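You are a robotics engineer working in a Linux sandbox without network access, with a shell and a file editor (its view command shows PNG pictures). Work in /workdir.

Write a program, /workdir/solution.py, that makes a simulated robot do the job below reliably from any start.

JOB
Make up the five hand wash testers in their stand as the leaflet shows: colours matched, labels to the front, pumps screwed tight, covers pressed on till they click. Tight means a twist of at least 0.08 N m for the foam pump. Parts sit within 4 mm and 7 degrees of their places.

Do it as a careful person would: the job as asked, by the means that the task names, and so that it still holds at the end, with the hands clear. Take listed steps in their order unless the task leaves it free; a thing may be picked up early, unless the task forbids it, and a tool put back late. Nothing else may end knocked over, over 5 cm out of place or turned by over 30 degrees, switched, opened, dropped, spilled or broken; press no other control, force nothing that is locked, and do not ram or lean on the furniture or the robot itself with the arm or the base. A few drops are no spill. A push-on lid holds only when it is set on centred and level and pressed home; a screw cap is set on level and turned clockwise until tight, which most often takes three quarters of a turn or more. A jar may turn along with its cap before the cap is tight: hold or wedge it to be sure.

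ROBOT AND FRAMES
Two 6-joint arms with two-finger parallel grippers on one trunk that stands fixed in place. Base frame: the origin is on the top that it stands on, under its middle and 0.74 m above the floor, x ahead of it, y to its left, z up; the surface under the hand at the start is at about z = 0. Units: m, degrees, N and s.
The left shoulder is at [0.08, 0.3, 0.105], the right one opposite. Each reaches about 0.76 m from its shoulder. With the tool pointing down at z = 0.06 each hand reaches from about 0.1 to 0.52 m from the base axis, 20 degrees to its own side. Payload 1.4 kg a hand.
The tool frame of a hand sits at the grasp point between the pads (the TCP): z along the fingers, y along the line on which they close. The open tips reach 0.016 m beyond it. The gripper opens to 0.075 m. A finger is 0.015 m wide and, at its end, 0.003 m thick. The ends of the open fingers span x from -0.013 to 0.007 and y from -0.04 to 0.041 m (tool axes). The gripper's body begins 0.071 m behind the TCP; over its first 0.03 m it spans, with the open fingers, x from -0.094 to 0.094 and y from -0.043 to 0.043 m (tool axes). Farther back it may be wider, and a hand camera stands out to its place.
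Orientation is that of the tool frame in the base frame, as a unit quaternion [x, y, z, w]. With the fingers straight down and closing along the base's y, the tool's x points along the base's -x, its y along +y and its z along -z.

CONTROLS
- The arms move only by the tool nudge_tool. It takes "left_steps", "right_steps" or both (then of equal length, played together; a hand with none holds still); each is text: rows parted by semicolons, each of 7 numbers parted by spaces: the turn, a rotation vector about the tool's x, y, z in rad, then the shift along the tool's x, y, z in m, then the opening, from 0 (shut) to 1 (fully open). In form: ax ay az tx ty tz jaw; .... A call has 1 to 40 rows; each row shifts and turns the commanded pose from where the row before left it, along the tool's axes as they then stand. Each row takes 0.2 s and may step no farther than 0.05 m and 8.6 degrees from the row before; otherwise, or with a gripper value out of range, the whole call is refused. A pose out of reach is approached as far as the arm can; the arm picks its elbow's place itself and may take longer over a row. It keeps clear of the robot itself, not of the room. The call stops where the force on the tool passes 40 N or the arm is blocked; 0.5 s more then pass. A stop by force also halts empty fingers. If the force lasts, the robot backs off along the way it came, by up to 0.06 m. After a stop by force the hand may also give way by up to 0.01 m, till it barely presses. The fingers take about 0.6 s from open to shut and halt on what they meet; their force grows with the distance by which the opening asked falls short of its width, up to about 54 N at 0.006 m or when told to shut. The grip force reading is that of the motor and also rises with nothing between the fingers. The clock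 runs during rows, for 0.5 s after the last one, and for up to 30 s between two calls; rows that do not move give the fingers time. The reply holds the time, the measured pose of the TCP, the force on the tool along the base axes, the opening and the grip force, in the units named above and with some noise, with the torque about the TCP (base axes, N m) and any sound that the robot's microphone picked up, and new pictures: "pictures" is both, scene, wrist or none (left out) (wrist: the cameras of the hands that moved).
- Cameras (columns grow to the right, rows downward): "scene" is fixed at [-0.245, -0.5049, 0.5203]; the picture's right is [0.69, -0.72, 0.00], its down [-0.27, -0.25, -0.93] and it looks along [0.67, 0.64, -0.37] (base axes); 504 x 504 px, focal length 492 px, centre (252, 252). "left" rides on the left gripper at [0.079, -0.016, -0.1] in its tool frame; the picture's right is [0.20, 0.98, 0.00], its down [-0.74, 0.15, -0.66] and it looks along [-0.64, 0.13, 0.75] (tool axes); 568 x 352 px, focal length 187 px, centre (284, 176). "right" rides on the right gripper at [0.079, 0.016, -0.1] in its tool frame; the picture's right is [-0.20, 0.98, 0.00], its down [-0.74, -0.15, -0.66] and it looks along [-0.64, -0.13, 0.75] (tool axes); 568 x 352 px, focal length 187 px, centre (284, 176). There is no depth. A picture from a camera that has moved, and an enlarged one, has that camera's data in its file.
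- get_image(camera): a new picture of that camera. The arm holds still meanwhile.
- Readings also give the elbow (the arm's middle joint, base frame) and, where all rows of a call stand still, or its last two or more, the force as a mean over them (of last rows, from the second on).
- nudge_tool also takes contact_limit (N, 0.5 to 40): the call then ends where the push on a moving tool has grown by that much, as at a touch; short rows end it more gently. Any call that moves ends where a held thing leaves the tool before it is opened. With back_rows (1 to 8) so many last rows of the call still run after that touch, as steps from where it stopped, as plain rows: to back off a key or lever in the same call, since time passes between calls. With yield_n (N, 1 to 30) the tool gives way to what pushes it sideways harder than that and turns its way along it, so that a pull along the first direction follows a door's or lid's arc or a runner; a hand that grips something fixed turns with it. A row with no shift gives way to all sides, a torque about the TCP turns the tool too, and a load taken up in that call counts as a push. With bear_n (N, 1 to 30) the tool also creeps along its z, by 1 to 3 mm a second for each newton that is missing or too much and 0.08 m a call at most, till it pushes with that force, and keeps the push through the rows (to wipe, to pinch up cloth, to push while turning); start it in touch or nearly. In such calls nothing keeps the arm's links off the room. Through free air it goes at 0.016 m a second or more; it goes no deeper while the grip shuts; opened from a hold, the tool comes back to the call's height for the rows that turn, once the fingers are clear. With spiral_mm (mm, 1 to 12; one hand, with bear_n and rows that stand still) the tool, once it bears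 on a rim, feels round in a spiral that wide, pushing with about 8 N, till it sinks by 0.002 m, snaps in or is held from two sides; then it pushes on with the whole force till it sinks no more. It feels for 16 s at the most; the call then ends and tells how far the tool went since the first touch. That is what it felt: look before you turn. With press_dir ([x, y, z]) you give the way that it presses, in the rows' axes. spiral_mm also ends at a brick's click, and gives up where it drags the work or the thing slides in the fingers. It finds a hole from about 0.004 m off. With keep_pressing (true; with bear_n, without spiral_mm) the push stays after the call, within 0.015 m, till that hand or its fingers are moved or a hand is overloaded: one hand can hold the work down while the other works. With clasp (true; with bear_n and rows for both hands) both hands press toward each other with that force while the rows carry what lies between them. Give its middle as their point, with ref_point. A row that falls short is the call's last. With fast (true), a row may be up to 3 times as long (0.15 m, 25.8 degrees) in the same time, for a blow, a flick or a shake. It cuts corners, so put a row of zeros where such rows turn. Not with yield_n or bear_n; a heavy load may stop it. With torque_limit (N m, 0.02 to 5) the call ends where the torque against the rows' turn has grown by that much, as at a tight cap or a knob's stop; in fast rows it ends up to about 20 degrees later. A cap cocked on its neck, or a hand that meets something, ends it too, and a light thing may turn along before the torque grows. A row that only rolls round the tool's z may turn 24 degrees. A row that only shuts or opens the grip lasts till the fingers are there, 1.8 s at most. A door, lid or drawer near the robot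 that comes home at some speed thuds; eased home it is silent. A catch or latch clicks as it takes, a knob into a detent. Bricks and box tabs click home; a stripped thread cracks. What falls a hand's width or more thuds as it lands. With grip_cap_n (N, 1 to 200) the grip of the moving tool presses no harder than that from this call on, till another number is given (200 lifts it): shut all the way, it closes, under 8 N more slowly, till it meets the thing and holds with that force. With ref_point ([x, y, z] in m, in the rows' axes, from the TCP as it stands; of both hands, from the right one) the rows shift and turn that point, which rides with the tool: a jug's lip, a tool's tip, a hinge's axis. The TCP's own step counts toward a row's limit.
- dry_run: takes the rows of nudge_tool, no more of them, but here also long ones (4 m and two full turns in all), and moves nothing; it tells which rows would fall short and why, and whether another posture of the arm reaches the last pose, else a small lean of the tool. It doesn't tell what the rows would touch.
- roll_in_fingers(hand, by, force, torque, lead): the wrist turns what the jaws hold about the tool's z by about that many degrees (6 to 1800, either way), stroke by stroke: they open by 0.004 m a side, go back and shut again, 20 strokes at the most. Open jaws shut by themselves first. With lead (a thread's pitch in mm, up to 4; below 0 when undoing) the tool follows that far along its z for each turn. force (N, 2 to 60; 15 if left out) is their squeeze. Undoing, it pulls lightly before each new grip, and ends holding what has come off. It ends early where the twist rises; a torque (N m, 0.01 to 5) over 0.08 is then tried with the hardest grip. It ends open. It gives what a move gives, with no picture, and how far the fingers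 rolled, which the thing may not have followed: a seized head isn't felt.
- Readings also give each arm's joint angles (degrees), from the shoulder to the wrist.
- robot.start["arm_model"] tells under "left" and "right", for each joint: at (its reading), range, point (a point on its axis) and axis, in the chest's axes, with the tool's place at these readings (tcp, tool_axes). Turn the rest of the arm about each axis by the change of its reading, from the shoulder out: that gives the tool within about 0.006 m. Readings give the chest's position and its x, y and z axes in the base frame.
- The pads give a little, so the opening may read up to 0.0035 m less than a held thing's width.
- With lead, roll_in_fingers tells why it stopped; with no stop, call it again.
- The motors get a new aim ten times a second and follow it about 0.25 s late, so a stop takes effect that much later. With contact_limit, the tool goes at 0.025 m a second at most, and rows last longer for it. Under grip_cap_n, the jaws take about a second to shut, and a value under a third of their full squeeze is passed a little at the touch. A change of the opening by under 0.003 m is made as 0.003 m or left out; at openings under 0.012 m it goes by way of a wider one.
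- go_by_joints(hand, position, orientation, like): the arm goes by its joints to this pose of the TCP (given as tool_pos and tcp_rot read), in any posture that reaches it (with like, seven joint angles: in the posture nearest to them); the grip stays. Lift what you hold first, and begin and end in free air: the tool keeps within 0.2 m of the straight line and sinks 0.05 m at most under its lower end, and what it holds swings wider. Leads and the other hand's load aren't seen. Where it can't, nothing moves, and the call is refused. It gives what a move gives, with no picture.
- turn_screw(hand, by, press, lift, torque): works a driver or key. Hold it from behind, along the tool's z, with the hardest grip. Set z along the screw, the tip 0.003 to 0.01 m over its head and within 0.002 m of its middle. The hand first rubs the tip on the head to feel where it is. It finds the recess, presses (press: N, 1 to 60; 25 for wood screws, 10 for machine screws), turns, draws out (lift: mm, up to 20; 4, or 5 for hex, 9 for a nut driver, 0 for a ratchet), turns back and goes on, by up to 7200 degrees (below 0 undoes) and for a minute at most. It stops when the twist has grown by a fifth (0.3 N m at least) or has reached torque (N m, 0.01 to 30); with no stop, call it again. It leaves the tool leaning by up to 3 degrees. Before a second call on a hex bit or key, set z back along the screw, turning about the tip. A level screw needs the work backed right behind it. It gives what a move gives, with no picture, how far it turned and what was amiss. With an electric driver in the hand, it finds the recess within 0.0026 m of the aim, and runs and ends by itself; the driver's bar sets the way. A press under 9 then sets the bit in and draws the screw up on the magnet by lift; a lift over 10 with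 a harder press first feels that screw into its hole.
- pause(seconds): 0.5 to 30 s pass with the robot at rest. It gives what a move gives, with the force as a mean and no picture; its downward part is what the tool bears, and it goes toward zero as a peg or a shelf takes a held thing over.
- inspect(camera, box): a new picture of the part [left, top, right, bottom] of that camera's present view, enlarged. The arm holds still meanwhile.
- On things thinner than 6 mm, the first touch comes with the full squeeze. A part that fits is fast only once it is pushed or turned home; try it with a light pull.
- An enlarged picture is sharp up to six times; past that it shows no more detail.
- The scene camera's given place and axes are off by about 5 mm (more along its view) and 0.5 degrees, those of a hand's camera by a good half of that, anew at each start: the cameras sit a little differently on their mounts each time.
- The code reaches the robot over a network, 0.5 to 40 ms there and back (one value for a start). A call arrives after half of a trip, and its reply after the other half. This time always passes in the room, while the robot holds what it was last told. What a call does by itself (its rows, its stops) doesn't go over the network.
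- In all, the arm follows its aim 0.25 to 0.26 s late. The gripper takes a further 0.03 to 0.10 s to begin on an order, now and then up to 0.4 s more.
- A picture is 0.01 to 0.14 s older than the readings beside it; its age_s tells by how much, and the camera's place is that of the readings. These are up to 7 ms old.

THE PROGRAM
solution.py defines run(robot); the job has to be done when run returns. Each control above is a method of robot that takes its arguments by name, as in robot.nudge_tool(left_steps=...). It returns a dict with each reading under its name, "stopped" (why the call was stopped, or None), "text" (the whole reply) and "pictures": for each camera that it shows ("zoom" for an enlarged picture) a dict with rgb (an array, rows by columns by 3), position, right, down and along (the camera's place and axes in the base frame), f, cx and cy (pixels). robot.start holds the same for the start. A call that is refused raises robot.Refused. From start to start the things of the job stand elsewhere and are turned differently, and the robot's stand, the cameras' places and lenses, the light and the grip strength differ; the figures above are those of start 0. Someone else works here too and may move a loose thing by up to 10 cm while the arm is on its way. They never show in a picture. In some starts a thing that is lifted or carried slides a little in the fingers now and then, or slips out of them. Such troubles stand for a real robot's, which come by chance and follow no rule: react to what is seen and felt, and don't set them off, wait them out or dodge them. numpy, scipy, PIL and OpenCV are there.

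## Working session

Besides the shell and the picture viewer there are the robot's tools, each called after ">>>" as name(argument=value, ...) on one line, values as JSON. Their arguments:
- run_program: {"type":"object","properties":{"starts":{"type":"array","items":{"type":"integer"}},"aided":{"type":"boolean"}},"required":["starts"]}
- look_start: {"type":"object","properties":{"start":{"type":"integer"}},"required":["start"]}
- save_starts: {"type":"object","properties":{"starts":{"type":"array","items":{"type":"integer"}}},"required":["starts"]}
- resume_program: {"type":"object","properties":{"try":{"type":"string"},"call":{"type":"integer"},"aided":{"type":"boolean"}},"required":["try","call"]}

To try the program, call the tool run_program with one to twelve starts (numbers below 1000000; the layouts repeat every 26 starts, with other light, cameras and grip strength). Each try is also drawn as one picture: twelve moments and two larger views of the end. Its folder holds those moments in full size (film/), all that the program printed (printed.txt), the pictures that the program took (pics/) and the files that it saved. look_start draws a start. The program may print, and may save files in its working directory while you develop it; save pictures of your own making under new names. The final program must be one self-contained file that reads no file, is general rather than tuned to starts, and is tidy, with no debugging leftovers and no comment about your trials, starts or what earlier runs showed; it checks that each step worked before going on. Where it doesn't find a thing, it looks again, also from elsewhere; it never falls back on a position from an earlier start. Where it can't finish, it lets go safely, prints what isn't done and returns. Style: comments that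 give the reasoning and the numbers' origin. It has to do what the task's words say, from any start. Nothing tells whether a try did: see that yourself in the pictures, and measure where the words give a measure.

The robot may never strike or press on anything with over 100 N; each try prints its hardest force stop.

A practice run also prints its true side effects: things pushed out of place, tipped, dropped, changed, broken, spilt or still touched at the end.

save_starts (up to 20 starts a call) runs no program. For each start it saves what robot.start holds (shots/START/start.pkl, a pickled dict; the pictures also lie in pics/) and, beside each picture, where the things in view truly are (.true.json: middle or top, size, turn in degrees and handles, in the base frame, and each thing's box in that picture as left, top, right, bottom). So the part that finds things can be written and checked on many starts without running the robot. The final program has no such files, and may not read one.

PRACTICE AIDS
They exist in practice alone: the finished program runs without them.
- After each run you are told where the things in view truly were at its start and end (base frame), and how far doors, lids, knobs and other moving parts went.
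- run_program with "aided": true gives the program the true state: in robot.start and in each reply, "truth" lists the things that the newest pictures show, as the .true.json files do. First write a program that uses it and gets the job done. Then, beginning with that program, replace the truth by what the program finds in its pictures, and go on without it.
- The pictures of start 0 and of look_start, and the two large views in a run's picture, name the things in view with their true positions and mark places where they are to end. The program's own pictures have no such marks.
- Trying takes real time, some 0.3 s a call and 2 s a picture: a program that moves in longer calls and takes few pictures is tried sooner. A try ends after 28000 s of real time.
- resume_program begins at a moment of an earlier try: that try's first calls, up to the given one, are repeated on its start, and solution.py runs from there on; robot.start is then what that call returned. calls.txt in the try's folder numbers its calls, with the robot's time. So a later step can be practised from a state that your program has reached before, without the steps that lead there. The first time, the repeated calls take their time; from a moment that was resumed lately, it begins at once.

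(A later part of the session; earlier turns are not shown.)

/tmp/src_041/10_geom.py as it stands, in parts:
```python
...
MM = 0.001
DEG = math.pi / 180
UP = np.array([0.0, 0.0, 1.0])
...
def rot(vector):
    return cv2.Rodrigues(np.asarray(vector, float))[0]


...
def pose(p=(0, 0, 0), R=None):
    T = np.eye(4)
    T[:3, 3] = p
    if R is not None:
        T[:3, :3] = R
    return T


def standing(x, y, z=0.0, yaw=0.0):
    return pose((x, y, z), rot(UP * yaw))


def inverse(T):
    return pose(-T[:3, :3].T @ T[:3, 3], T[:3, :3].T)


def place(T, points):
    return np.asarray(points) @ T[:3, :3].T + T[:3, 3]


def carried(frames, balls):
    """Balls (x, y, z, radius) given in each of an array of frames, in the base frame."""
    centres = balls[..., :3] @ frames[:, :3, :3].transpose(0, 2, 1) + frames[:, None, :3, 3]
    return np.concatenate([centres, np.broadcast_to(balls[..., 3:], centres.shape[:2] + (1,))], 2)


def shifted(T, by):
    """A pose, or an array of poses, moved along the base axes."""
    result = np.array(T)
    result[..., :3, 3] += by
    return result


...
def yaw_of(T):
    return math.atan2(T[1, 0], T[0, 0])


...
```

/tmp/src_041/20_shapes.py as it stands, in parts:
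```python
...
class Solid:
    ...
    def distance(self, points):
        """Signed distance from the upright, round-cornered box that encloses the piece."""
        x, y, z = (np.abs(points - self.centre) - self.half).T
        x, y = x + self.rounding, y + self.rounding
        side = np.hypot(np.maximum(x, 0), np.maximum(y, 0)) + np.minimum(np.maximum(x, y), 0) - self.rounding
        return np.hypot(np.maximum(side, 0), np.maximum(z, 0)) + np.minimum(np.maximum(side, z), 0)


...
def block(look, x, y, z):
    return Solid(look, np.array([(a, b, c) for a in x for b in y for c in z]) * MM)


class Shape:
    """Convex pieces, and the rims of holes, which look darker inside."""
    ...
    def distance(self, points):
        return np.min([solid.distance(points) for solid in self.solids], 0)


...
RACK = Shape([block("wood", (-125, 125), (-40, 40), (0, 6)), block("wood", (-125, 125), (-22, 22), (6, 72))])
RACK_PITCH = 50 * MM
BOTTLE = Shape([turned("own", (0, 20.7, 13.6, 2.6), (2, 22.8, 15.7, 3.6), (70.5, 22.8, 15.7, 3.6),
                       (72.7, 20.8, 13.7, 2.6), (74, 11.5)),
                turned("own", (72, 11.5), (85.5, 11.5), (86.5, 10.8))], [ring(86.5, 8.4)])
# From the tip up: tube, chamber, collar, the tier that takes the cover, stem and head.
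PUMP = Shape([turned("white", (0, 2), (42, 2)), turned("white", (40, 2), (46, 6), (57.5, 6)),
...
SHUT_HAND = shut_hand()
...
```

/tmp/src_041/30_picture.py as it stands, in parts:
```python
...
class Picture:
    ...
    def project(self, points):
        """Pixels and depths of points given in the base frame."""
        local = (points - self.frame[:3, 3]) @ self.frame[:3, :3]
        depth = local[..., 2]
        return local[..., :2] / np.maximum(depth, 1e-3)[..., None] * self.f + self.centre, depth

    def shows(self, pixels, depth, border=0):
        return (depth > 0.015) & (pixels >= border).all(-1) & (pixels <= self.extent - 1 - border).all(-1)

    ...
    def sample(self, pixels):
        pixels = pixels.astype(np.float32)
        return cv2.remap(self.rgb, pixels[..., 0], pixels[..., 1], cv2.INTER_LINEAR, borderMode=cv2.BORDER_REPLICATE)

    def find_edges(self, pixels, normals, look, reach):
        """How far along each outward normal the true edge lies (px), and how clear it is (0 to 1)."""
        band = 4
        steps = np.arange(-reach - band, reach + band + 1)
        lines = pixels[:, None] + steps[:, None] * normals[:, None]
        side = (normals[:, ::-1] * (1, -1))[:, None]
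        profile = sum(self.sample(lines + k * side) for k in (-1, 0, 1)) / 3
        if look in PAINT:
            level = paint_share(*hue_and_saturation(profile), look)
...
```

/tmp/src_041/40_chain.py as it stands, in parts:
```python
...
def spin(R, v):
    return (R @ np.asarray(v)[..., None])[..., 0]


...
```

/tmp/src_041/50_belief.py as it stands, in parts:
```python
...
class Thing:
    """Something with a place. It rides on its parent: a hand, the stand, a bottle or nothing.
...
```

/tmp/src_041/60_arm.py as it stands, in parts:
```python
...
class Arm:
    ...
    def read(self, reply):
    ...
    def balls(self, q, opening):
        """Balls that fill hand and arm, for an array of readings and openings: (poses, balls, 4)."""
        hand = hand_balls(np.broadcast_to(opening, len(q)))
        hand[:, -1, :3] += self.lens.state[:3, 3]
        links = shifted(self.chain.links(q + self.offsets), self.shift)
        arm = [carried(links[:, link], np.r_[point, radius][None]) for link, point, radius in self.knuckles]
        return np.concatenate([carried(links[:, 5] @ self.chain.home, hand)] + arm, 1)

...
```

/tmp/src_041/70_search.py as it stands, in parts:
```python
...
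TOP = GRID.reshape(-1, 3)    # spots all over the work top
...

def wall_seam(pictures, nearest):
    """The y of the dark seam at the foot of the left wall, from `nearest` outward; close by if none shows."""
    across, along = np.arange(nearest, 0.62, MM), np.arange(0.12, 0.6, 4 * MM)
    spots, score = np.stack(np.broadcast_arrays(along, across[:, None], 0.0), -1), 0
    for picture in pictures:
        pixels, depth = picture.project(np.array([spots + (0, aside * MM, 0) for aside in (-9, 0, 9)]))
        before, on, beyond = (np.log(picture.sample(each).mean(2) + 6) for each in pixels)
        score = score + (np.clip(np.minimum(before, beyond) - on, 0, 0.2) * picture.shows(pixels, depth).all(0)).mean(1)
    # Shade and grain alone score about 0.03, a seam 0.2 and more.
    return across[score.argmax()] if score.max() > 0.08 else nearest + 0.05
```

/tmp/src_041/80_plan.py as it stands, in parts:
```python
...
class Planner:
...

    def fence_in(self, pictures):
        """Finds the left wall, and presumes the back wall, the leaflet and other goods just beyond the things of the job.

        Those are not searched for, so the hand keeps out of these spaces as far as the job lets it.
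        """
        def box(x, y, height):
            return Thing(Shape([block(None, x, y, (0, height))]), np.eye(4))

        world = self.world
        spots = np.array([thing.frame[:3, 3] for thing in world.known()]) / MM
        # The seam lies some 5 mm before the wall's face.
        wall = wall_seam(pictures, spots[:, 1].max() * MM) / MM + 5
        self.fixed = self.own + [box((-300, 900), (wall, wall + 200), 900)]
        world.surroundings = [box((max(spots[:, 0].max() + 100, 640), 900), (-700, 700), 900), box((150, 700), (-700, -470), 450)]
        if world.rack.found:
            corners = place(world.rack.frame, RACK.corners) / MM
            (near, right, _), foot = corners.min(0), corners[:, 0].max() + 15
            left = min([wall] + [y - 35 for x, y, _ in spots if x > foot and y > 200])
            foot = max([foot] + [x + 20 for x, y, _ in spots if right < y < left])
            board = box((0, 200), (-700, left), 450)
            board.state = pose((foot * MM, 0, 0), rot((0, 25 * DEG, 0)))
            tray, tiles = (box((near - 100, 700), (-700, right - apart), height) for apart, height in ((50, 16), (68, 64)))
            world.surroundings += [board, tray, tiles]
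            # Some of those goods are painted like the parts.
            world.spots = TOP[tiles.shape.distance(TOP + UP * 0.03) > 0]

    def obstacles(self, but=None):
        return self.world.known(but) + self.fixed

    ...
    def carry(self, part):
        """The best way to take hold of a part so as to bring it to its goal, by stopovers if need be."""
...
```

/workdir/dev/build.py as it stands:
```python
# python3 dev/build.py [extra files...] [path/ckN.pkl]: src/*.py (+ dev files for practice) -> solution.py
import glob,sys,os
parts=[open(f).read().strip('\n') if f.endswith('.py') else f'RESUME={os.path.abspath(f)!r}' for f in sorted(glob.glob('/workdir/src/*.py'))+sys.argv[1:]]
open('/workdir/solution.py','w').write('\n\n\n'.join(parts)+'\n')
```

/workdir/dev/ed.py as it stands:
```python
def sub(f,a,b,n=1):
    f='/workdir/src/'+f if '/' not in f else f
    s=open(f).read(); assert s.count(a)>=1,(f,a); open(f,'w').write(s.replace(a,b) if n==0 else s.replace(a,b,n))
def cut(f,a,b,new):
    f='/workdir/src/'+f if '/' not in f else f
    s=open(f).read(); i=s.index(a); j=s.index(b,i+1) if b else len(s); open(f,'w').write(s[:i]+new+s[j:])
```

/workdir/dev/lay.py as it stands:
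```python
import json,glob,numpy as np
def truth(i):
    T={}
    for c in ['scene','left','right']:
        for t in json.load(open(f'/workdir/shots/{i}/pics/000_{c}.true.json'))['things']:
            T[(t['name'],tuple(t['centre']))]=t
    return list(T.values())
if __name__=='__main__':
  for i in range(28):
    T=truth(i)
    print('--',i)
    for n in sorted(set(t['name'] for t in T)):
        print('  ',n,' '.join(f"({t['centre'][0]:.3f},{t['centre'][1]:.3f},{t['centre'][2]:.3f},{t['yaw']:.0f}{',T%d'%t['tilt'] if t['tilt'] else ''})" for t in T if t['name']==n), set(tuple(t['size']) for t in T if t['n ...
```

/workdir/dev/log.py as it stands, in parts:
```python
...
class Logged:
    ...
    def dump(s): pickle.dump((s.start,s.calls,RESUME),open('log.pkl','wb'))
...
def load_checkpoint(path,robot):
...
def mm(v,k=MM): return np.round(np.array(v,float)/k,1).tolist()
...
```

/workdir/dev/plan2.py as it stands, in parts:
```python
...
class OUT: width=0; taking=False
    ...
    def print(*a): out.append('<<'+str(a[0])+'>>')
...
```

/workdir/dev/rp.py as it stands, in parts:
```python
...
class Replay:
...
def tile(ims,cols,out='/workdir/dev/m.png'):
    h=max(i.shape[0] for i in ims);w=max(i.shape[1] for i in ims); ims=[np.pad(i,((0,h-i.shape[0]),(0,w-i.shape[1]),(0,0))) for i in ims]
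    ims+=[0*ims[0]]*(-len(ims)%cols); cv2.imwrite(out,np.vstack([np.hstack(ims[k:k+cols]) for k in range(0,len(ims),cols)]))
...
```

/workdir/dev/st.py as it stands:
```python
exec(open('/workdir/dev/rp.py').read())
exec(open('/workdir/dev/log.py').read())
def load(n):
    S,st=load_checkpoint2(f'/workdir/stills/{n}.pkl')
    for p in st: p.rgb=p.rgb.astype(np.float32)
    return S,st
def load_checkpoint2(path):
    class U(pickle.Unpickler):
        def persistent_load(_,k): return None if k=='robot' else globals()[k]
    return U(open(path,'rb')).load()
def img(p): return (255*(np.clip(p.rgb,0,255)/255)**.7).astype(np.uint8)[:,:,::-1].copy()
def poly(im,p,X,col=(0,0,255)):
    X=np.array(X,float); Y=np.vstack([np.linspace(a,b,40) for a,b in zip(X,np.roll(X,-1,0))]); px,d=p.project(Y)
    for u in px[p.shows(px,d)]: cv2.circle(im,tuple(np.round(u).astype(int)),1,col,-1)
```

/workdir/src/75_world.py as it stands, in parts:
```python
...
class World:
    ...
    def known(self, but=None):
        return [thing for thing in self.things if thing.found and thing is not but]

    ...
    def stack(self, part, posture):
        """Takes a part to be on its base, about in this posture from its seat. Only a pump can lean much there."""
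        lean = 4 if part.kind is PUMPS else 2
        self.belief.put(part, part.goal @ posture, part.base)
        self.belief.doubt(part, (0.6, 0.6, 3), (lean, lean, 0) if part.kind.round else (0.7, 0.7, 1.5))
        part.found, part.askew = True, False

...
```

```bash
cd /workdir; python3 - <<'E'
exec(open('dev/ed.py').read())
cut('70_search.py','def wall_seam(',None,'''def wall_seam(pictures, axis, nearest):
    """How far along x (axis 0) or y (1) the dark seam at a wall's foot lies, from `nearest` outward, if it shows."""
    out, along = np.eye(3)[axis], np.eye(3)[1 - axis]
    across, lengthwise = np.arange(nearest, nearest + 0.3, MM), np.arange(0.12, 0.6, 4 * MM) if axis else np.arange(-0.45, 0.45, 4 * MM)
    spots, score = np.multiply.outer(across, out)[:, None] + np.outer(lengthwise, along), 0
    for picture in pictures:
        before, on, beyond = (picture.brightness(spots + out * aside * MM) for aside in (-9, 0, 9))
        score = score + np.nan_to_num(np.clip(np.minimum(before, beyond) - on, 0, 0.2)).mean(1)
    # Shade and grain alone score about 0.03, a seam 0.2 and more.
    return across[score.argmax()], score.max(), np.median(score)


def leaflet_place(pictures):
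    """Where the leaflet's outline is lighter inside than out: first roughly, anywhere on the top, then finely."""
    run, rim = np.linspace(-0.9, 0.9, 10), np.ones(10)
    edge = np.c_[np.zeros(40), np.r_[run, run, rim, -rim], np.r_[rim, -rim, run, run]]
    points, out = (edge + UP) * LEAFLET.high * (1, 1, 0.5), np.round(edge * 0.55)

    def best(frames, margin):
        inner, outer = (carried(frames, np.pad(points + out * aside, ((0, 0), (0, 1))))[..., :3] for aside in (-margin, margin))
        score = sum(np.nan_to_num(np.clip(p.brightness(inner) - p.brightness(outer), -0.05, 0.15)).mean(1) for p in pictures)
        return frames[score.argmax()], score.max()

    def about(frame, xs, ys, degrees):
        return np.array([shifted(standing(0, 0, 0, a * DEG) @ shifted(frame, -frame[:3, 3]), frame[:3, 3] + (x * MM, y * MM, 0))
                         for x in xs for y in ys for a in degrees])

    frame = best(about(LEANING, range(340, 700, 8), range(-200, 350, 8), [0]), 7 * MM)[0]
    return best(about(frame, range(-12, 13, 2), range(-12, 13, 2), range(-8, 9)), 3 * MM)
''')
sub('20_shapes.py','RACK_PITCH = 50 * MM\n','''RACK_PITCH = 50 * MM
# The leaflet is an A3 board that leans back by 30 degrees, with its legs behind it.
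LEAFLET = Shape([block(None, (0, 150), (-210, 210), (0, 297))])
LEANING = pose(UP * 3 * MM, rot((0, 30 * DEG, 0)))
''')
sub('30_picture.py','''    def find_edges(self''','''    def brightness(self, points):
        """The logarithm of the brightness at some points in space; not a number where they are not in the picture."""
        pixels, depth = self.project(points)
        return np.where(self.shows(pixels, depth), np.log(self.sample(pixels).mean(2) + 6), np.nan)

    def find_edges(self''')
E
cat > dev/t54.py <<'E'
exec(open('/workdir/dev/st.py').read())
for n in sys.argv[1:]:
    S,st=load(n); t=time.time(); T,s=leaflet_place(st); t1=time.time()-t
    spots=np.array([x.frame[:3,3] for x in S.world.known()]); b=wall_seam(st,0,T[0,3]+.1); l=wall_seam(st,1,spots[:,1].max())
    print(n,int(n)%26,mm(T[:2,3]),round(yaw_of(T)/DEG),'%.2f %.1fs'%(s,t1),'rack',np.round((T-S.world.rack.frame)[:2,3]/MM),'back %.0f (%.0f) %.2f %.2f'%(b[0]/MM,(b[0]-T[0,3])/MM,b[1],b[2]),'left %.0f %.2f %.2f'%(l[0]/MM,l[1],l[2]),flush=True)
E
python3 dev/t54.py $(ls stills | sed 's/.pkl//')
```

```text
27 1 [576.0, 62.0] 2 0.70 1.2s rack [ 76. 168.] back 793 (217) 0.20 0.07 left 443 0.68 0.01
30 4 [538.0, 74.0] 1 0.83 1.2s rack [ 84. 142.] back 740 (202) 0.19 0.08 left 443 0.77 0.02
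35 9 [434.0, 80.0] -1 0.75 0.6s rack [ 76. 192.] back 642 (208) 0.25 0.09 left 444 0.65 0.02
39 13 [580.0, 70.0] 0 0.84 0.6s rack [128. 196.] back 791 (211) 0.33 0.08 left 443 0.63 0.01
40 14 [468.0, 72.0] -3 0.95 1.2s rack [110. 183.] back 690 (222) 0.22 0.09 left 444 0.74 0.03
41 15 [488.0, 176.0] -1 0.65 1.2s rack [ 83. 191.] back 691 (203) 0.22 0.07 left 545 0.49 0.02
44 18 [474.0, 170.0] 1 0.66 0.9s rack [ 94. 180.] back 692 (218) 0.17 0.08 left 540 0.37 0.01
52 0 [510.0, 148.0] 2 0.67 0.6s rack [ 88. 169.] back 610 (100) 0.16 0.07 left 544 0.45 0.01
57 5 [480.0, 170.0] 0 0.62 1.0s rack [ 71. 169.] back 691 (211) 0.18 0.07 left 544 0.38 0.02
58 6 [480.0, 78.0] 0 0.83 0.8s rack [ 80. 184.] back 691 (211) 0.37 0.09 left 442 0.54 0.02
64 12 [566.0, 94.0] 3 0.73 1.0s rack [115. 210.] back 789 (223) 0.27 0.08 left 443 0.74 0.01
```

```bash
cd /workdir; sleep 420; ls stills | wc -l; python3 dev/t52.py runs/041_start1016; python3 dev/t54.py 1016; cat dev/t47.py | head -30
```

```text
40
1016 2 [480.0, 66.0] 0 0.86 0.6s rack [ 79. 171.] back 690 (210) 0.33 0.11 left 442 0.88 0.03
# blocked calls of runs: joint path, where it stopped
exec(open('/workdir/dev/rp.py').read())
for d in sys.argv[1:]:
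    start,calls,_=pickle.load(open(f'/workdir/runs/{d}/log.pkl','rb')); last=start
    for k,(n,kw,r) in enumerate(calls):
        if isinstance(r,str) or 'left_joint angles' not in r: continue
        if r.get('stopped') and 'blocked' in r['stopped']:
            s='left' if 'left_steps' in kw else 'right'; rows=np.array([x.split() for x in kw[s+'_steps'].split(';')],float); m=int(r['stopped'].split('row ')[1].split()[0])
            T=pose(last[s+'_tool_pos'],from_quaternion(last[s+'_tcp_rot'])); P=[T]
            for x in rows: P.append(twisted(P[-1],np.r_[x[3:6],x[:3]]))
            g=gap(pose(r[s+'_tool_pos'],from_quaternion(r[s+'_tcp_rot'])),P[m])
            f=lambda v,k=1:np.round(np.array(v)*k).astype(int)
            print(d[-3:],k+1,f'row {m}/{len(rows)}','out' if 'outside' in r['stopped'] else '   ','q0',f(last[s+'_joint angles'])[REAL_JOINTS],'q',f(r[s+'_joint angles'])[REAL_JOINTS],'p',f(r[s+'_tool_pos'],1000),'elb',f(r[s+'_elbow'],1000),'lag',f(g[:3],1000),round(size(g[3:])/DEG),'F',f(r[s+'_contact_force']),'dt %.1f'%(r['time']-last['time']))
        last=rTraceback (most recent call last):
  File "/workdir/dev/t52.py", line 14, in <module>
    try: st=S.first_survey()
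            ~~~~~~~~~~~~~~^^
  File "/workdir/src/85_survey.py", line 158, in first_survey
    self.planner.fence_in(stills)
    ~~~~~~~~~~~~~~~~~~~~~^^^^^^^^
  File "/workdir/src/80_plan.py", line 67, in fence_in
    wall = wall_seam(pictures, spots[:, 1].max() * MM) / MM + 5
           ~~~~~~~~~^^^^^^^^^^^^^^^^^^^^^^^^^^^^^^^^^^
TypeError: wall_seam() missing 1 required positional argument: 'nearest'
```

```bash
cd /workdir; cp -r src /tmp/src_ctx10a; python3 - <<'E'
exec(open('dev/ed.py').read())
cut('70_search.py','def wall_seam(',None,'''def wall_seam(pictures, axis, nearest):
    """The x (axis 0) or y (axis 1) of the dark seam at a wall's foot, from `nearest` outward; close by if none shows."""
    out, along = np.eye(3)[[axis, 1 - axis]]
    across, lengthwise = np.arange(nearest, nearest + 0.35, MM), np.arange(0.12 if axis else -0.45, 0.6, 4 * MM)
    spots, score = np.outer(across, out)[:, None] + np.outer(lengthwise, along), 0
    for picture in pictures:
        before, on, beyond = (picture.brightness(spots + out * aside * MM) for aside in (-9, 0, 9))
        score = score + np.nan_to_num(np.clip(np.minimum(before, beyond) - on, 0, 0.2)).mean(1)
    # A seam stands out from shade and grain by 0.1 and more.
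    return across[score.argmax()] if score.max() > np.median(score) + 0.05 else nearest + 0.05


def leaflet_place(pictures):
    """The frame at which the leaflet's outline is most clearly lighter inside than out."""
    run, rim, nil = np.linspace(-0.9, 0.9, 10), np.ones(10), np.zeros(10)
    out = np.c_[np.zeros(40), np.r_[nil, nil, rim, -rim], np.r_[rim, -rim, nil, nil]]
    points = (out + np.abs(out[:, [0, 2, 1]]) * np.tile(run, 4)[:, None] + UP) * LEAFLET.high * (1, 1, 0.5)

    def best(xs, ys, degrees, margin):
        frames = np.array([standing(x, y, 0, a * DEG) for x in xs for y in ys for a in degrees]) @ LEANING
        inner, outer = (spin(frames[:, None, :3, :3], points + out * k) + frames[:, None, :3, 3] for k in (-margin, margin))
        score = sum(np.nan_to_num(np.clip(p.brightness(inner) - p.brightness(outer), -0.05, 0.15)).mean(1) for p in pictures)
        return frames[score.argmax()]

    x, y = best(np.arange(0.34, 0.7, 8 * MM), np.arange(-0.2, 0.35, 8 * MM), (-4, 0, 4), 7 * MM)[:2, 3]
    near = np.arange(-12, 13, 2) * MM
    return best(x + near, y + near, range(-9, 10), 3 * MM)
''')
cut('80_plan.py','    def fence_in(','    def obstacles(','''    def fence_in(self, pictures):
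        """Finds the leaflet and the walls, and presumes other goods to the right of the rack.

        Those are not searched for, so the hand keeps out of that space as far as the job lets it.
        """
        def box(x, y, height):
            return Thing(Shape([block(None, x, y, (0, height))]), np.eye(4))

        world, leaflet = self.world, Thing(LEAFLET, leaflet_place(pictures))
        farthest = np.vstack([place(leaflet.frame, UP * LEAFLET.high)] + [thing.frame[:3, 3] for thing in world.known()]).max(0)
        # A seam lies some 5 mm before its wall's face.
        back, left = (wall_seam(pictures, axis, farthest[axis]) / MM + 5 for axis in (0, 1))
        self.fixed = self.own + [leaflet, box((back, 1200), (-700, 900), 900), box((-300, 1200), (left, 900), 900)]
        world.surroundings = [leaflet, box((150, 700), (-700, -470), 450)]
        if world.rack.found:
            near, right, _ = place(world.rack.frame, RACK.corners).min(0) / MM
            tray, tiles = (box((near - 100, 700), (-700, right - apart), height) for apart, height in ((50, 16), (68, 64)))
            world.surroundings += [tray, tiles]
            # Some of those goods are painted like the parts.
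            world.spots = TOP[tiles.shape.distance(TOP + UP * 0.03) > 0]

''')
E
cat > dev/t54.py <<'E'
exec(open('/workdir/dev/st.py').read())
for n in sys.argv[1:]:
    S,st=load(n); t=time.time(); S.planner.fence_in(st); t1=time.time()-t; L,B,W=S.planner.fixed[-3:]; T=L.frame
    print(n,int(n)%26,np.round(T[:2,3]/MM),round(yaw_of(T)/DEG),'rack',np.round((T-S.world.rack.frame)[:2,3]/MM),'back %.0f (%.0f)'%(B.shape.low[0]/MM,(B.shape.low[0]-T[0,3])/MM),'left %.0f'%(W.shape.low[1]/MM),flush=True)
E
sleep 200; python3 dev/t54.py $(ls stills | sed 's/.pkl//') | sort -k2,2n | cut -d' ' -f2- | tr -d '[].' | tr -s ' ' | paste - - -; cat /tmp/sa.txt /tmp/sb.txt | grep -v "bad \[\] missing \[\]" | cut -c1-170; cat /tmp/sa.txt /tmp/sb.txt | wc -l
```

```text
0 518 156 2 rack 98 175 back 672 (154) left 549	0 510 148 2 rack 88 169 back 676 (166) left 549	1 564 58 0 rack 65 167 back 733 (168) left 446
1 576 62 2 rack 76 168 back 797 (221) left 448	1 566 58 1 rack 63 164 back 797 (231) left 447	2 480 66 0 rack 79 171 back 695 (214) left 447
2 480 68 0 rack 80 172 back 696 (215) left 449	3 428 68 1 rack 64 178 back 650 (222) left 449	3 430 70 0 rack 67 178 back 651 (220) left 449
4 540 74 1 rack 87 142 back 745 (205) left 448	4 538 74 1 rack 84 142 back 745 (207) left 448	4 530 70 0 rack 76 141 back 746 (216) left 447
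5 482 170 0 rack 72 169 back 697 (214) left 548	5 480 170 0 rack 71 169 back 697 (216) left 549	6 482 78 0 rack 81 183 back 700 (217) left 447
6 480 78 0 rack 80 184 back 696 (215) left 447	7 528 118 0 rack 95 168 back 714 (186) left 498	7 528 118 0 rack 96 168 back 747 (219) left 496
8 590 72 2 rack 91 175 back 797 (207) left 448	8 588 70 2 rack 89 174 back 793 (205) left 447	9 426 74 1 rack 66 187 back 648 (222) left 448
9 436 78 -2 rack 79 190 back 647 (211) left 449	9 434 80 -1 rack 76 192 back 647 (213) left 449	9 436 78 -2 rack 78 191 back 649 (213) left 448
10 588 74 1 rack 142 195 back 795 (207) left 450	10 588 72 1 rack 142 193 back 793 (205) left 450	11 526 110 0 rack 70 172 back 744 (218) left 498
11 524 106 0 rack 68 169 back 745 (221) left 498	12 566 94 3 rack 115 210 back 793 (227) left 448	13 580 70 0 rack 128 196 back 796 (216) left 448
13 578 72 0 rack 126 199 back 745 (166) left 449	13 578 68 1 rack 127 195 back 796 (218) left 447	14 468 72 -3 rack 110 183 back 694 (226) left 449
14 466 70 -3 rack 108 181 back 696 (230) left 449	15 488 176 -1 rack 83 191 back 695 (207) left 550	15 476 168 0 rack 69 181 back 698 (221) left 551
17 478 148 2 rack 118 299 back 696 (218) left 447	18 474 170 1 rack 94 180 back 697 (223) left 545	19 540 76 1 rack 71 197 back 746 (206) left 450
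19 530 72 0 rack 59 194 back 747 (217) left 448	20 590 70 2 rack 89 174 back 797 (207) left 447	21 518 64 -1 rack 106 204 back 745 (227) left 448
22 486 72 1 rack 71 159 back 695 (209) left 448	23 420 24 1 rack 102 126 back 646 (226) left 450	24 530 72 1 rack 72 148 back 919 (389) left 448
25 526 108 2 rack 70 141 back 747 (221) left 497		
032_start64 27s [1, 1, 1] 0.79 0.79 0.78 gauge 1,0,-0.1 median 0.9 bad ['blue bottle:yaw4'] missing []
039_start125 22s [1, 1, 1] 0.76 0.81 0.84 gauge 0,-1,-0.0 median 0.8 bad ['blue bottle:yaw5'] missing []
039_start129 28s [1, 1, 1] 0.73 0.77 0.82 gauge 0,-0,-0.1 median 0.8 bad ['blue bottle:yaw-6'] missing []
041_start1021 23s [1, 1, 1] 0.82 0.79 0.83 gauge 0,-0,0.1 median 0.7 bad ['yellow bottle:110mm', 'yellow bottle:yaw-29'] missing []
028_start40 26s [1, 1, 1] 0.75 0.78 0.75 gauge 1,-1,0.1 median 0.7 bad ['blue bottle:5mm', 'blue bottle:yaw51'] missing []
032_start44 41s [2, 1, 1] 0.72 0.81 0.76 gauge 1,0,-0.0 median 1.0 bad ['green cover:87mm', 'orange cover:152mm'] missing []
036_start81 40s [2, 1, 1] 0.74 0.79 0.80 gauge -3,-0,-0.0 median 0.8 bad ['blue bottle:yaw4'] missing []
036_start85 28s [1, 1, 1] 0.77 0.83 0.80 gauge 1,-1,0.3 median 0.9 bad ['yellow bottle:107mm', 'yellow bottle:yaw-93'] missing []
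036_start91 27s [1, 1, 1] 0.76 0.81 0.82 gauge 1,0,-0.1 median 1.0 bad ['yellow pump:5mm'] missing []
040_start139 32s [1, 1, 1] 0.82 0.79 0.80 gauge -1,-1,0.2 median 0.9 bad ['blue bottle:yaw5'] missing []
46
```

```bash
cd /workdir; python3 - <<'E'
exec(open('dev/ed.py').read())
cut('70_search.py','def wall_seam(','def leaflet_place','''def wall_seam(pictures, nearest):
    """The y of the dark seam at the foot of the left wall, from `nearest` outward; close by if none shows."""
    across, along = np.arange(nearest, 0.62, MM), np.arange(0.12, 0.6, 4 * MM)
    spots, score = np.stack(np.broadcast_arrays(along, across[:, None], 0.0), -1), 0
    for picture in pictures:
        before, on, beyond = (picture.brightness(spots + (0, aside * MM, 0)) for aside in (-9, 0, 9))
        score = score + np.nan_to_num(np.clip(np.minimum(before, beyond) - on, 0, 0.2)).mean(1)
    # Shade and grain alone score about 0.03, a seam 0.2 and more.
    return across[score.argmax()] if score.max() > 0.08 else nearest + 0.05


''')
cut('80_plan.py','        farthest = np.vstack','        self.fixed = self.own + [leaflet','''        # The seam lies some 5 mm before the left wall's face, and the leaflet's legs end at the back wall.
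        left = wall_seam(pictures, max(thing.frame[1, 3] for thing in world.known())) / MM + 5
        back = leaflet.frame[0, 3] / MM + 205
''')
sub('20_shapes.py','''# The leaflet is an A3 board that leans back by 30 degrees, with its legs behind it.
LEAFLET = Shape([block(None, (0, 150), (-210, 210), (0, 297))])''','''# The leaflet is an A3 board that leans back by 30 degrees, with its legs behind it. Its place is found to 5 mm.
LEAFLET = Shape([block(None, (-5, 150), (-210, 210), (0, 297))])''')
sub('70_search.py','LEAFLET.high * (1, 1, 0.5)','LEAFLET.high * (0, 1, 0.5)')
E
cat > /tmp/x.py <<'E'
exec(open('/workdir/dev/st.py').read())
S0,st=load(1016); S0.planner.fence_in(st)
R=Replay('runs/041_start1016'); J=load_checkpoint('runs/041_start1016/ck221.pkl',R)
J.planner.fixed=S0.planner.fixed; J.world.surroundings=S0.world.surroundings
arm=J.arms[0]; part=J.world.bottles[0]
print(part.frame[:3])
t=time.time(); c=J.planner.carry(part); print(c.cost,c.width,time.time()-t, part.frame@c.grasp)
for k in (229,239,259,267,275):
    arm.read(R.calls[k-1][2]); B=arm.balls(arm.q[None],arm.width)[0]
    for nm,th in zip('LBW',J.planner.fixed[-3:]):
        d=th.shape.distance(place(inverse(th.frame),B[:,:3]))-B[:,3]; print(k,nm,mm(d.min()),d.argmin(),len(d),end=' | ')
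    d=B[:,2]-B[:,3]; print('top',mm(d.min()),d.argmin(), mm(arm.frame[:3,3]))
print(len(SHUT_HAND))
E
python3 /tmp/x.py
```

```text
[[-0.67 -0.    0.75  0.59]
 [ 0.75 -0.    0.67  0.38]
 [ 0.    1.    0.    0.02]]
inf 0.0317 4.418109893798828 [[-0.03 -0.    1.    0.62]
 [ 1.   -0.    0.03  0.42]
 [ 0.    1.    0.    0.02]
 [ 0.    0.    0.    1.  ]]
229 L -23.2 72 83 | 229 B 43.7 51 83 | 229 W 19.8 46 83 | top 14.6 72 [600.4, 381.2, 30.2]
239 L -28.4 72 83 | 239 B 39.5 51 83 | 239 W 24.8 46 83 | top 9.8 3 [601.3, 377.5, 25.2]
259 L -30.4 72 83 | 259 B 19.4 51 83 | 259 W 16.0 46 83 | top 22.1 1 [610.3, 373.8, 38.4]
267 L -28.6 72 83 | 267 B 21.3 76 83 | 267 W 22.6 46 83 | top 31.2 3 [601.4, 372.6, 47.0]
275 L -28.5 72 83 | 275 B 20.0 76 83 | 275 W 25.5 46 83 | top 32.2 1 [605.6, 365.6, 48.5]
73
```

```bash
cd /workdir; cat > dev/t55.py <<'E'
import pickle,sys,glob,re,numpy as np
for d in sys.argv[1:]:
    st,calls=pickle.load(open(d+'/log.pkl','rb'))[:2]; tr=open(d+'/trace.txt').read().splitlines()
    for k,(n,kw,r) in enumerate(calls):
        if not isinstance(r,str) and 'left the tool' in (r.get('stopped') or ''):
            s='left' if 'left_steps' in kw else 'right'; c=lambda l:int((re.findall(r'^ *\d+s c(\d+)',l) or [0])[0])
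            take=[l for l in tr if 'TAKE' in l and c(l)<=k][-1]; held=[l for l in tr if ' held ' in l and c(l)<=k+1][-1:]; nxt=[l for l in tr if 'LOOKED' in l and c(l)>k][:1]
            print(d[-8:],k+1,s,r['stopped'].split('(')[0][8:],'of',kw[s+'_steps'].count(';')+1,np.round(np.array(r[s+'_tool_pos'])*1e3),re.sub(r' +',' ',take)[12:50],re.findall(r'\[[^]]*\]',take)[0],'since held',k+1-c(held[0]) if held else None,'->',re.findall(r"True, (\[[^]]*\], \d+)",nxt[0])[:1] if nxt else None)
E
python3 dev/t55.py runs/041_* runs/036_* runs/032_* runs/028_* runs/040_* | sed 's/  */ /g'; cat dev/t46.py
```

```text
tart1016 213 left in row 4 of 22 [489. 328. 161.] AKE pink bottle left cost 4.4 w 32 til [529.6, 360.8, -0.6] since held 0 -> ['[591.5, 381.6, 16.0], 90']
# offline: bottle drops near the origin; top views of those without a plan
import sys; A=sys.argv[1:]; sys.argv=sys.argv[:1]
exec(open('/workdir/dev/plan2.py').read())
if "EXTRA" in os.environ: exec(open(os.environ["EXTRA"]).read())
COL=dict(pink=(180,105,255),yellow=(0,220,220),green=(0,160,0),blue=(255,80,0),orange=(0,130,255))
def topview(S,part,txt):
    im=np.full((330,300,3),235,np.uint8); px=lambda P:np.c_[(.58-P[:,1])*420,(.68-P[:,0])*450].astype(np.int32)
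    for t in S.world.surroundings+S.planner.fixed+S.world.known():
        for so in t.shape.solids:
            c=place(t.frame,so.coarse); c=c[c[:,2]<.2] if t in S.world.surroundings and (c[:,2]<.2).sum()>2 else c; h=cv2.convexHull(px(c)); col=COL.get(t.colour,(60,100,150) if t.name else (170,170,170))
            cv2.fillConvexPoly(im,h,col); t is part and cv2.polylines(im,[h],True,(0,0,0))
    cv2.putText(im,txt,(2,325),0,.4,(0,0,0)); return im
kind=A[0]; rng=np.random.default_rng(int(A[1])); print_=print; ims=[]; ok=0
for n in range(int(A[2])):
    i=rng.choice([1,2,4,5,6,8,9,11,13,14,15,19,20,24]); out=[]; S=build(i); W=S.world; P=S.planner
    order={'b':0,'p':1,'c':2}[kind]; groups=[W.bottles,W.pumps,W.covers]
    for g in groups[:order]:
        for p in g: W.stack(p,np.eye(4)); p.fast=True
    g=list(groups[order]); rng.shuffle(g); part=g[0]
    for p in g[1:1+rng.integers(5)]: W.stack(p,np.eye(4)); p.fast=True
    a,b=part.frame[:3,3],part.goal[:3,3]
    while True:
        c=(a+(b-a)*rng.uniform()**2+rng.normal(size=3)*.04)*(1,1,0); rest=part.kind.rests[1+(kind=='b' and rng.uniform()<.2)]
        T=standing(*c,rng.uniform(0,7))@shifted(rest,-place(rest,part.shape.middle)*(1,1,0))
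        if kind=='b' and rng.uniform()<.5: T=T@TURN_ABOUT
        pts=np.vstack([part.shape.outposts,(part.shape.outposts+np.r_[part.shape.middle,0])/2,[np.r_[part.shape.middle,.012]]])
        if clearances(carried(T[None],pts),P.obstacles(part)+W.surroundings)[0,1:].min()>0: break
    W.lay(part,T,1,1); t=time.time()
    if len(A)>3 and str(n) not in A[3:]: continue
    im=topview(S,part,f'{n} L{i} '+('edge' if abs(T[2,0])>.5 else 'flat'))
    def print(*a): out.append('<<'+str(a[0])[:22]+'>>')
    for k in range(3):
        try: S.work_through([part]); break
        except Trouble as e: print(e); S.shun_attempt(); part.found=True; [S.recover(x) for x in S.arms]
    print=print_
    if S.done(part): ok+=1
    else: ims.append(im)
    if not S.done(part) or len(A)>3: print(n,'L',i,S.done(part),'%.0fs'%(time.time()-t),*[o.split('[')[0] if o[0] in 'bpc' else '>' if o[0]=='-' else o for o in out][:8],flush=True)
print('ok',ok,'of',n+1)
if ims: tile(ims[:15],5,f'/workdir/dev/m{A[1]}.png')Traceback (most recent call last):
  File "/workdir/dev/t55.py", line 8, in <module>
    print(d[-8:],k+1,s,r['stopped'].split('(')[0][8:],'of',kw[s+'_steps'].count(';')+1,np.round(np.array(r[s+'_tool_pos'])*1e3),re.sub(r' +',' ',take)[12:50],re.findall(r'\[[^]]*\]',take)[0],'since held',k+1-c(held[0]) if held else None,'->',re.findall(r"True, (\[[^]]*\], \d+)",nxt[0])[:1] if nxt else None)
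                                                           ~~^^^^^^^^^^^^
KeyError: 'right_steps'
```

```bash
cd /workdir; sed -i "s/if not isinstance(r,str) and 'left the tool'/if n=='nudge_tool' and not isinstance(r,str) and 'left the tool'/" dev/t55.py; python3 dev/t55.py runs/041_* runs/036_* runs/032_* runs/028_* runs/040_* | sed 's/  */ /g'; cat dev/plan2.py
```

```text
tart1016 213 left in row 4 of 22 [489. 328. 161.] AKE pink bottle left cost 4.4 w 32 til [529.6, 360.8, -0.6] since held 0 -> ['[591.5, 381.6, 16.0], 90']
tart1017 634 left in row 12 of 26 [203. 207. 130.] AKE pink pump left cost 3.2 w 33 tilt [363.3, -60.8, 13.8] since held 0 -> None
tart1017 642 left in row 11 of 26 [204. 208. 129.] AKE pink pump left cost 3.2 w 33 tilt [363.3, -60.8, 13.8] since held 0 -> None
tart1017 658 left in row 12 of 26 [204. 206. 130.] AKE pink pump left cost 3.2 w 33 tilt [363.3, -60.8, 13.8] since held 0 -> None
tart1017 666 left in row 11 of 26 [204. 208. 130.] AKE pink pump left cost 3.2 w 33 tilt [363.3, -60.8, 13.8] since held 0 -> None
tart1018 242 left in row 4 of 22 [457. 158. 173.] AKE orange bottle left cost 2.5 w 46 t [465.6, 168.3, -0.0] since held 0 -> ['[457.8, 132.3, 15.9], 90']
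tart1020 55 left in row 6 of 12 [198. 286. 132.] E pink bottle left cost 0.7 w 32 tilt [214.6, 360.0, 0.5] since held 0 -> ['[183.9, 317.1, 14.2], 67']
tart1020 402 left in row 4 of 22 [170. 37. 148.] AKE green bottle left cost 0.1 w 46 ti [144.5, 11.6, 0.1] since held 0 -> ['[134.2, -25.0, 19.1], 64']
tart1022 1144 left in row 16 of 21 [339. -17. 202.] TAKE orange cover left cost 0.5 w 31 [434.7, 337.0, -0.7] since held 0 -> ['[348.5, -105.2, 15.5], 90']
tart1023 143 left in row 5 of 5 [373. 379. 112.] AKE yellow bottle left cost 4.5 w 22 t [371.8, 380.4, -0.2] since held 0 -> ['[371.7, 381.7, -0.1], 0']
tart1025 51 left in row 4 of 23 [168. 58. 152.] E green bottle left cost 0.0 w 32 tilt [162.2, 65.1, 0.4] since held 0 -> ['[188.9, 67.3, 19.8], 71']
_start88 97 left in row 5 of 17 [414. 316. 156.] KE yellow bottle left cost 0.1 w 32 ti [413.9, 370.4, 0.1] since held 0 -> ['[371.7, 333.1, 15.9], 90']
_start88 666 left in row 6 of 9 [444. -68. 160.] AKE pink pump left cost 3.5 w 33 tilt [442.0, -71.4, 14.6] since held 0 -> ['[443.0, -72.1, 13.8], 0']
_start88 693 left in row 7 of 9 [449. -66. 165.] AKE pink pump left cost 4.1 w 33 tilt [443.0, -72.1, 13.8] since held 0 -> ['[442.3, -70.5, 14.4], 0']
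_start89 247 left in row 6 of 36 [538. 369. 223.] AKE blue bottle left cost 8.2 w 46 til [550.7, 398.1, -0.7] since held 0 -> ['[522.5, 385.5, 16.0], 90']
_start27 333 left in row 26 of 34 [210. 179. 121.] AKE blue bottle left cost 6.2 w 32 til [179.0, -46.1, 23.0] since held 0 -> None
_start39 94 left in row 3 of 14 [422. 402. 109.] KE yellow bottle left cost 2.8 w 46 ti [420.4, 412.9, -0.3] since held 0 -> []
# offline: the whole job on an ideal robot, from survey beliefs (beliefs/bN.pkl) or true layouts
exec(open('/workdir/dev/rp.py').read()); exec(open('/workdir/dev/log.py').read())
from lay import truth
class R:
    class Refused(Exception): pass
def build(i):
    if os.path.exists(f'/workdir/beliefs/b{i}.pkl'):
        S=load_checkpoint(f'/workdir/beliefs/b{i}.pkl',R); S.__dict__.setdefault('parked',{a:a.eased(own_side(a,*PARKED)) for a in S.arms}); return S
    R.start=pickle.load(open(f'/workdir/shots/{i}/start.pkl','rb')); S=Job(R); W=S.world; T=truth(i)
    def of(n): return [t for t in T if t['name']==n]
    s=of('tester stand')[0]; W.lay(W.stand,standing(*s['centre'][:2],0,s['yaw']*DEG),1,1)
    for p,t in zip(W.bottles,of('tester bottle')): W.lay(p,standing(*t['centre'][:2],0,t['yaw']*DEG),1,1)
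    for p,t in zip(W.covers,of('pump cover')): W.lay(p,standing(*t['centre'][:2]),1,1)
    up=[t for t in of('foam pump') if t['tilt']<20]
    for p,t in zip(W.pumps,up): W.lay(p,standing(*t['centre'][:2],.014),1,1)
    if len(up)>=2:
        sp=np.array([t['centre'] for t in up])*(1,1,0); al=np.linalg.svd(sp-sp.mean(0))[2][0]; al*=np.sign(al[1]); top=sp[np.argmax(sp[:,1])]
        W.lay(W.rack,standing(*(top-al*.1),math.atan2(al[1],al[0])),1,1)
    global wall_seam
    from walls import WALLS
    wall_seam=lambda p,y: WALLS.get(i,min(w for w in (.443,.493,.543,.62) if w>y+.04))
    S.planner.fence_in([])
    for a in S.arms: send(a,[S.parked[a]])
    return S
def send(s,aims,**k):
    S=globals().get('S') or type('X',(),{'world':type('Y',(),{'parts':[]})})
    q=s.aim=np.array(aims[-1]); T=s.chain.forward(q); r=dict(s.reply,stopped='torque' if 'torque_limit' in k else None); s.sag=np.zeros(6); s.sounds+='snap'*(s.held is None)
    r.update({f'{s.side}_joint angles':np.insert(np.degrees(q),2,0),f'{s.side}_tool_pos':T[:3,3],f'{s.side}_tcp_rot':to_quaternion(T[:3,:3]),f'{s.side}_width':s.opening or (OUT.width if s.held or OUT.taking or any(p.parent is s for p in S.world.parts) else 0)}); s.read(r)
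Arm.send=send; Arm.learn_aim=Arm.rehearse=lambda *s:None
Job.look=Job.look_round=lambda *a,**k:None; Job.examine=lambda *a,**k:1.0
def measure(s,arm,p,g): s.world.stack(p,np.eye(4)); return 0
Job.measure=measure
class OUT: width=0; taking=False
def tilt(T): return round(math.degrees(math.acos(min(1,-T[2,2]))))
def hook(cls,name,pre=None,post=None):
    f=getattr(cls,name)
    def g(s,*a,**k):
        if pre: pre(s,*a,**k)
        r=f(s,*a,**k)
        if post: post(s,r,*a,**k)
        return r
    setattr(cls,name,g)
def t0(s,p,c):
    OUT.width=c.width; OUT.taking=True; T=p.frame@c.grasp; OUT.t=time.time()
    B=c.arm.balls(c.arm.solve(T)[None],c.opening); hard=clearances(B,s.planner.obstacles(p)).min(); soft=clearances(B,s.world.surroundings)[0,1:]
    out.append(f"{p.kind.name[0]}{c.arm.side[0]}{c.cost:.1f}"+(f"[w{c.width/MM:.0f}+{(c.opening-c.width)/MM:.0f} z{place(c.grasp,PAD)[2]/MM:.0f} t{tilt(T)} roll{T[2,1]:.2f} hard{hard/MM:.0f} soft{np.round(soft/MM).astype(int)}]" if c.cost>2.5 else ''))
hook(Handler,'take',t0,lambda *a: setattr(OUT,'taking',False))
hook(Planner,'destination',post=lambda s,r,arm,*c,**k: out.append(f"->{mm(place(r[1],arm.held.kind.grip)[:2])}") if not r[0] else tilt(r[1]@inverse(arm.held.state))>35 and out.append(f"home t{tilt(r[1]@inverse(arm.held.state))}"))
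hook(Planner,'sweep',post=lambda s,r,p: out.append(f"s{len(r[1])}"))
for i in map(int,sys.argv[1:]):
    out=[]; print_=print; S=build(i); t=time.time()
    def print(*a): out.append('<<'+str(a[0])+'>>')
    if os.environ.get('ONLY'):
        for p in S.world.bottles+[p for p in S.world.pumps if p.upright]: S.world.stack(p,np.eye(4)); p.fast=True
        S.world.covers=[]
    S.work(); S.finish(); print=print_
    print(i,'%.0fs'%(time.time()-t),*out,flush=True)
```

```bash
cd /workdir; cat > dev/t56.py <<'E'
# beliefs/bN.pkl from stills, with the present fence_in
exec(open('/workdir/dev/st.py').read())
done=set()
for n in sorted((int(f[:-4]) for f in os.listdir('stills')),reverse=True):
    if n%26 in done: continue
    done.add(n%26); S,st=load(n); S.planner.fence_in(st); S.__class__=Job; S.attempt=None
    for p in S.world.whole.values(): p.rgb=p.rgb[:2,:2]
    S.world.robot=R='R!'
    for a in S.arms: a.robot=R
    G={id(v):k for k,v in globals().items() if isinstance(v,(type,Shape,Kind,Thing))}
    class P(pickle.Pickler):
        def persistent_id(_,o): return 'robot' if o is R else G.get(id(o))
    with open(f'beliefs/b{n%26}.pkl','wb') as f: P(f).dump(S)
print(sorted(set(range(26))-done))
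E
ls stills | wc -l; rm beliefs/*; python3 dev/t56.py; cat dev/pl.sh dev/plsum.py; grep -n "" runs/041_start1017/trace.txt | sed -n '/TAKE pink pump/,/SCREW pink/p' | cut -d: -f2- | cut -c1-150 | head -50
```

```text
46
[16]
cd /workdir; n=$#; h=$(( (n+1)/2 )); (timeout 570 python3 dev/plan2.py "${@:1:h}" > /tmp/a.txt 2>&1 &  timeout 570 python3 dev/plan2.py "${@:h+1}" > /tmp/b.txt 2>&1; wait); cat /tmp/a.txt /tmp/b.txt | sed -E 's/ (p[lr][2-5]\.[0-9])\[w33 z70 t[0-4]?[0-9] [^]]*\]\]/ \1/g; s/ roll-?0.0[0-9]//g; s/ soft\[30 30 30 30 30\]//g; s/ s[0-9]+//g; s/ [bc][lr][01]\.[0-9]//g; s/ +/ /g; s/<<All five.*//' | cut -c1-420
import sys,re
for l in sys.stdin:
    w=l.split(); print(w[0],*[m for m in re.findall(r'[bpc][lr](?:[89]|\d\d)\.\d\[w\d+\+\d+',l)],*re.findall(r'<<(?!All five)[^>]*>>',l)[:4],end='; ')
  749s c535 TAKE pink pump left cost 3.2 w 33 tilt 19 lean 1 facing 0.0 [363.3, -60.8, 13.8] 
  752s c537    shift right [177.1, -169.6, 360.9]
  755s c543   RELOCATE pink pump 0.41 False
  768s c555   held 32.5 share 0.75 -0.8 0.2 0.7 / 0.1 -0.4 0.9 
  768s c555   to home tilt 20
  771s c557    shift right [181.9, -32.8, 266.7]
  778s c568   gate 77.0 OK n 1 -0.9 0.0 74.9 / 0.1 0.5 -0.1 
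  786s c580   gate 17.0 OK n 3 0.4 0.6 17.3 / -0.1 0.1 0.4 
  788s c584   gate 10.0 OK n 1 1.9 -0.5 12.1 / -0.0 -0.5 -0.3 
  792s c589   measure pink pump 11.2 lean 9 share 0.86 twist -0.02 
  792s c589 SCREW pink pump
```

```bash
cd /workdir; sed -n '/SCREW pink/,/fast True/p' runs/041_start1017/trace.txt | cut -c1-170 | head -50; grep -c "" runs/041_start1017/printed.txt; (timeout 570 python3 dev/plan2.py 0 1 2 3 4 5 6 7 8 9 10 11 12 > /tmp/a.txt 2>&1 &  timeout 570 python3 dev/plan2.py 13 14 15 17 18 19 20 21 22 23 24 25 > /tmp/b.txt 2>&1; wait); cat /tmp/a.txt /tmp/b.txt | python3 dev/plsum.py
```

```text
  792s c589 SCREW pink pump
  812s c601   measure pink pump 5.3 lean 0 share 0.86 twist 0.01 
  828s c608   measure pink pump 3.6 lean 1 share 0.88 twist 0.03 
  847s c615   measure pink pump 2.2 lean 1 share 0.85 twist 0.02 
  865s c622   measure pink pump 0.9 lean 1 share 0.87 twist 0.02 
  885s c627     stop: the left arm stopped: stopped in row 21 (left hand): the torque grew by the amount asked; the commanded pose i
  885s c630   measure pink pump -0.6 lean 0 share 0.83 twist -0.03 
  900s c634 !! send the left arm stopped: stopped in row 12 (left hand): the held thing left the tool; the commanded pose is now the measured one
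  902s c635     stop: the left arm stopped: stopped in row 12 (left hand): the held thing left the tool; the commanded pose is now t
  902s c638   measure pink pump 0.3 lean 0 share 0.74 twist -0.03 
  915s c642 !! send the left arm stopped: stopped in row 11 (left hand): the held thing left the tool; the commanded pose is now the measured one
  916s c643     stop: the left arm stopped: stopped in row 11 (left hand): the held thing left the tool; the commanded pose is now t
  916s c646   measure pink pump -0.6 lean 0 share 0.73 twist -0.03 
  931s c651     stop: the left arm stopped: stopped in row 10 (left hand): the torque grew by the amount asked; the commanded pose i
  931s c654   measure pink pump -0.8 lean 0 share 0.7 twist 0.01 
  944s c658 !! send the left arm stopped: stopped in row 12 (left hand): the held thing left the tool; the commanded pose is now the measured one
  946s c659     stop: the left arm stopped: stopped in row 12 (left hand): the held thing left the tool; the commanded pose is now t
  946s c662   measure pink pump -0.2 lean 0 share 0.76 twist 0.02 
  958s c666 !! send the left arm stopped: stopped in row 11 (left hand): the held thing left the tool; the commanded pose is now the measured one
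  960s c667     stop: the left arm stopped: stopped in row 11 (left hand): the held thing left the tool; the commanded pose is now t
  960s c670   measure pink pump 0.0 lean 0 share 0.69 twist -0.01 
  963s c672   fast False
  963s c672 !! advance the pink pump is not fast yet
  963s c672 SCREW pink pump
  976s c681     stop: the left arm stopped: stopped in row 3 (left hand): the torque grew by the amount asked; the commanded pose is
  976s c684   measure pink pump -0.2 lean 1 share 0.8 twist -0.05 
  984s c689     stop: the left arm stopped: stopped in row 3 (left hand): the torque grew by the amount asked; the commanded pose is
  984s c692   measure pink pump -0.4 lean 1 share 0.8 twist -0.01 
  988s c694   fast True
3
0; 1 pr12.8[w4+15; 2 pr14.8[w4+15; 3; 4 pr14.4[w33+15; 5 pr16.0[w4+15 pr8.0[w33+15; 6 pr16.2[w4+15; 7; 8 pr12.3[w19+15; 9 pr23.1[w33+8; 10; 11 pr13.4[w4+15; 13 pl10.2[w33+15; 14 pr12.2[w4+15; 15 pr11.4[w33+8; 17; 18; 19 pr14.6[w4+15; 20 pr12.3[w4+15; 21; 22; 23; 24 pr12.6[w4+15; 25; 
```

```bash
cd /workdir; tail -c 300 /tmp/a.txt; python3 dev/t52.py runs/041_start1019 runs/041_start1015; python3 dev/build.py dev/log.py dev/full.py; rm -rf /tmp/src_042; cp -r src /tmp/src_042
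nohup nice python3 dev/t46.py b 11 50 > /tmp/d11.txt 2>&1 &
```

```text
2 pr2.5[w33+15 z70 t20 roll0.01 hard2 soft[30 30 30 30]] s9 pr2.8[w33+15 z70 t20 roll0.00 hard2 soft[30 30 30 30]] s9 pl3.0[w33+15 z70 t19 roll0.02 hard2 soft[30 30 30 30]] s12 pl3.9[w33+15 z70 t29 roll0.00 hard2 soft[30 30 30 30]] s12 cl0.2 cl0.2 cl0.2 cl0.2 cl0.6 <<All five testers are made up.>>
041_start1019 32s [1, 1, 1] 0.77 0.80 0.82 gauge -0,-2,0.2 median 0.8 bad [] missing []
041_start1015 31s [1, 1, 1] 0.77 0.72 0.78 gauge 1,1,0.2 median 0.9 bad [] missing []
```

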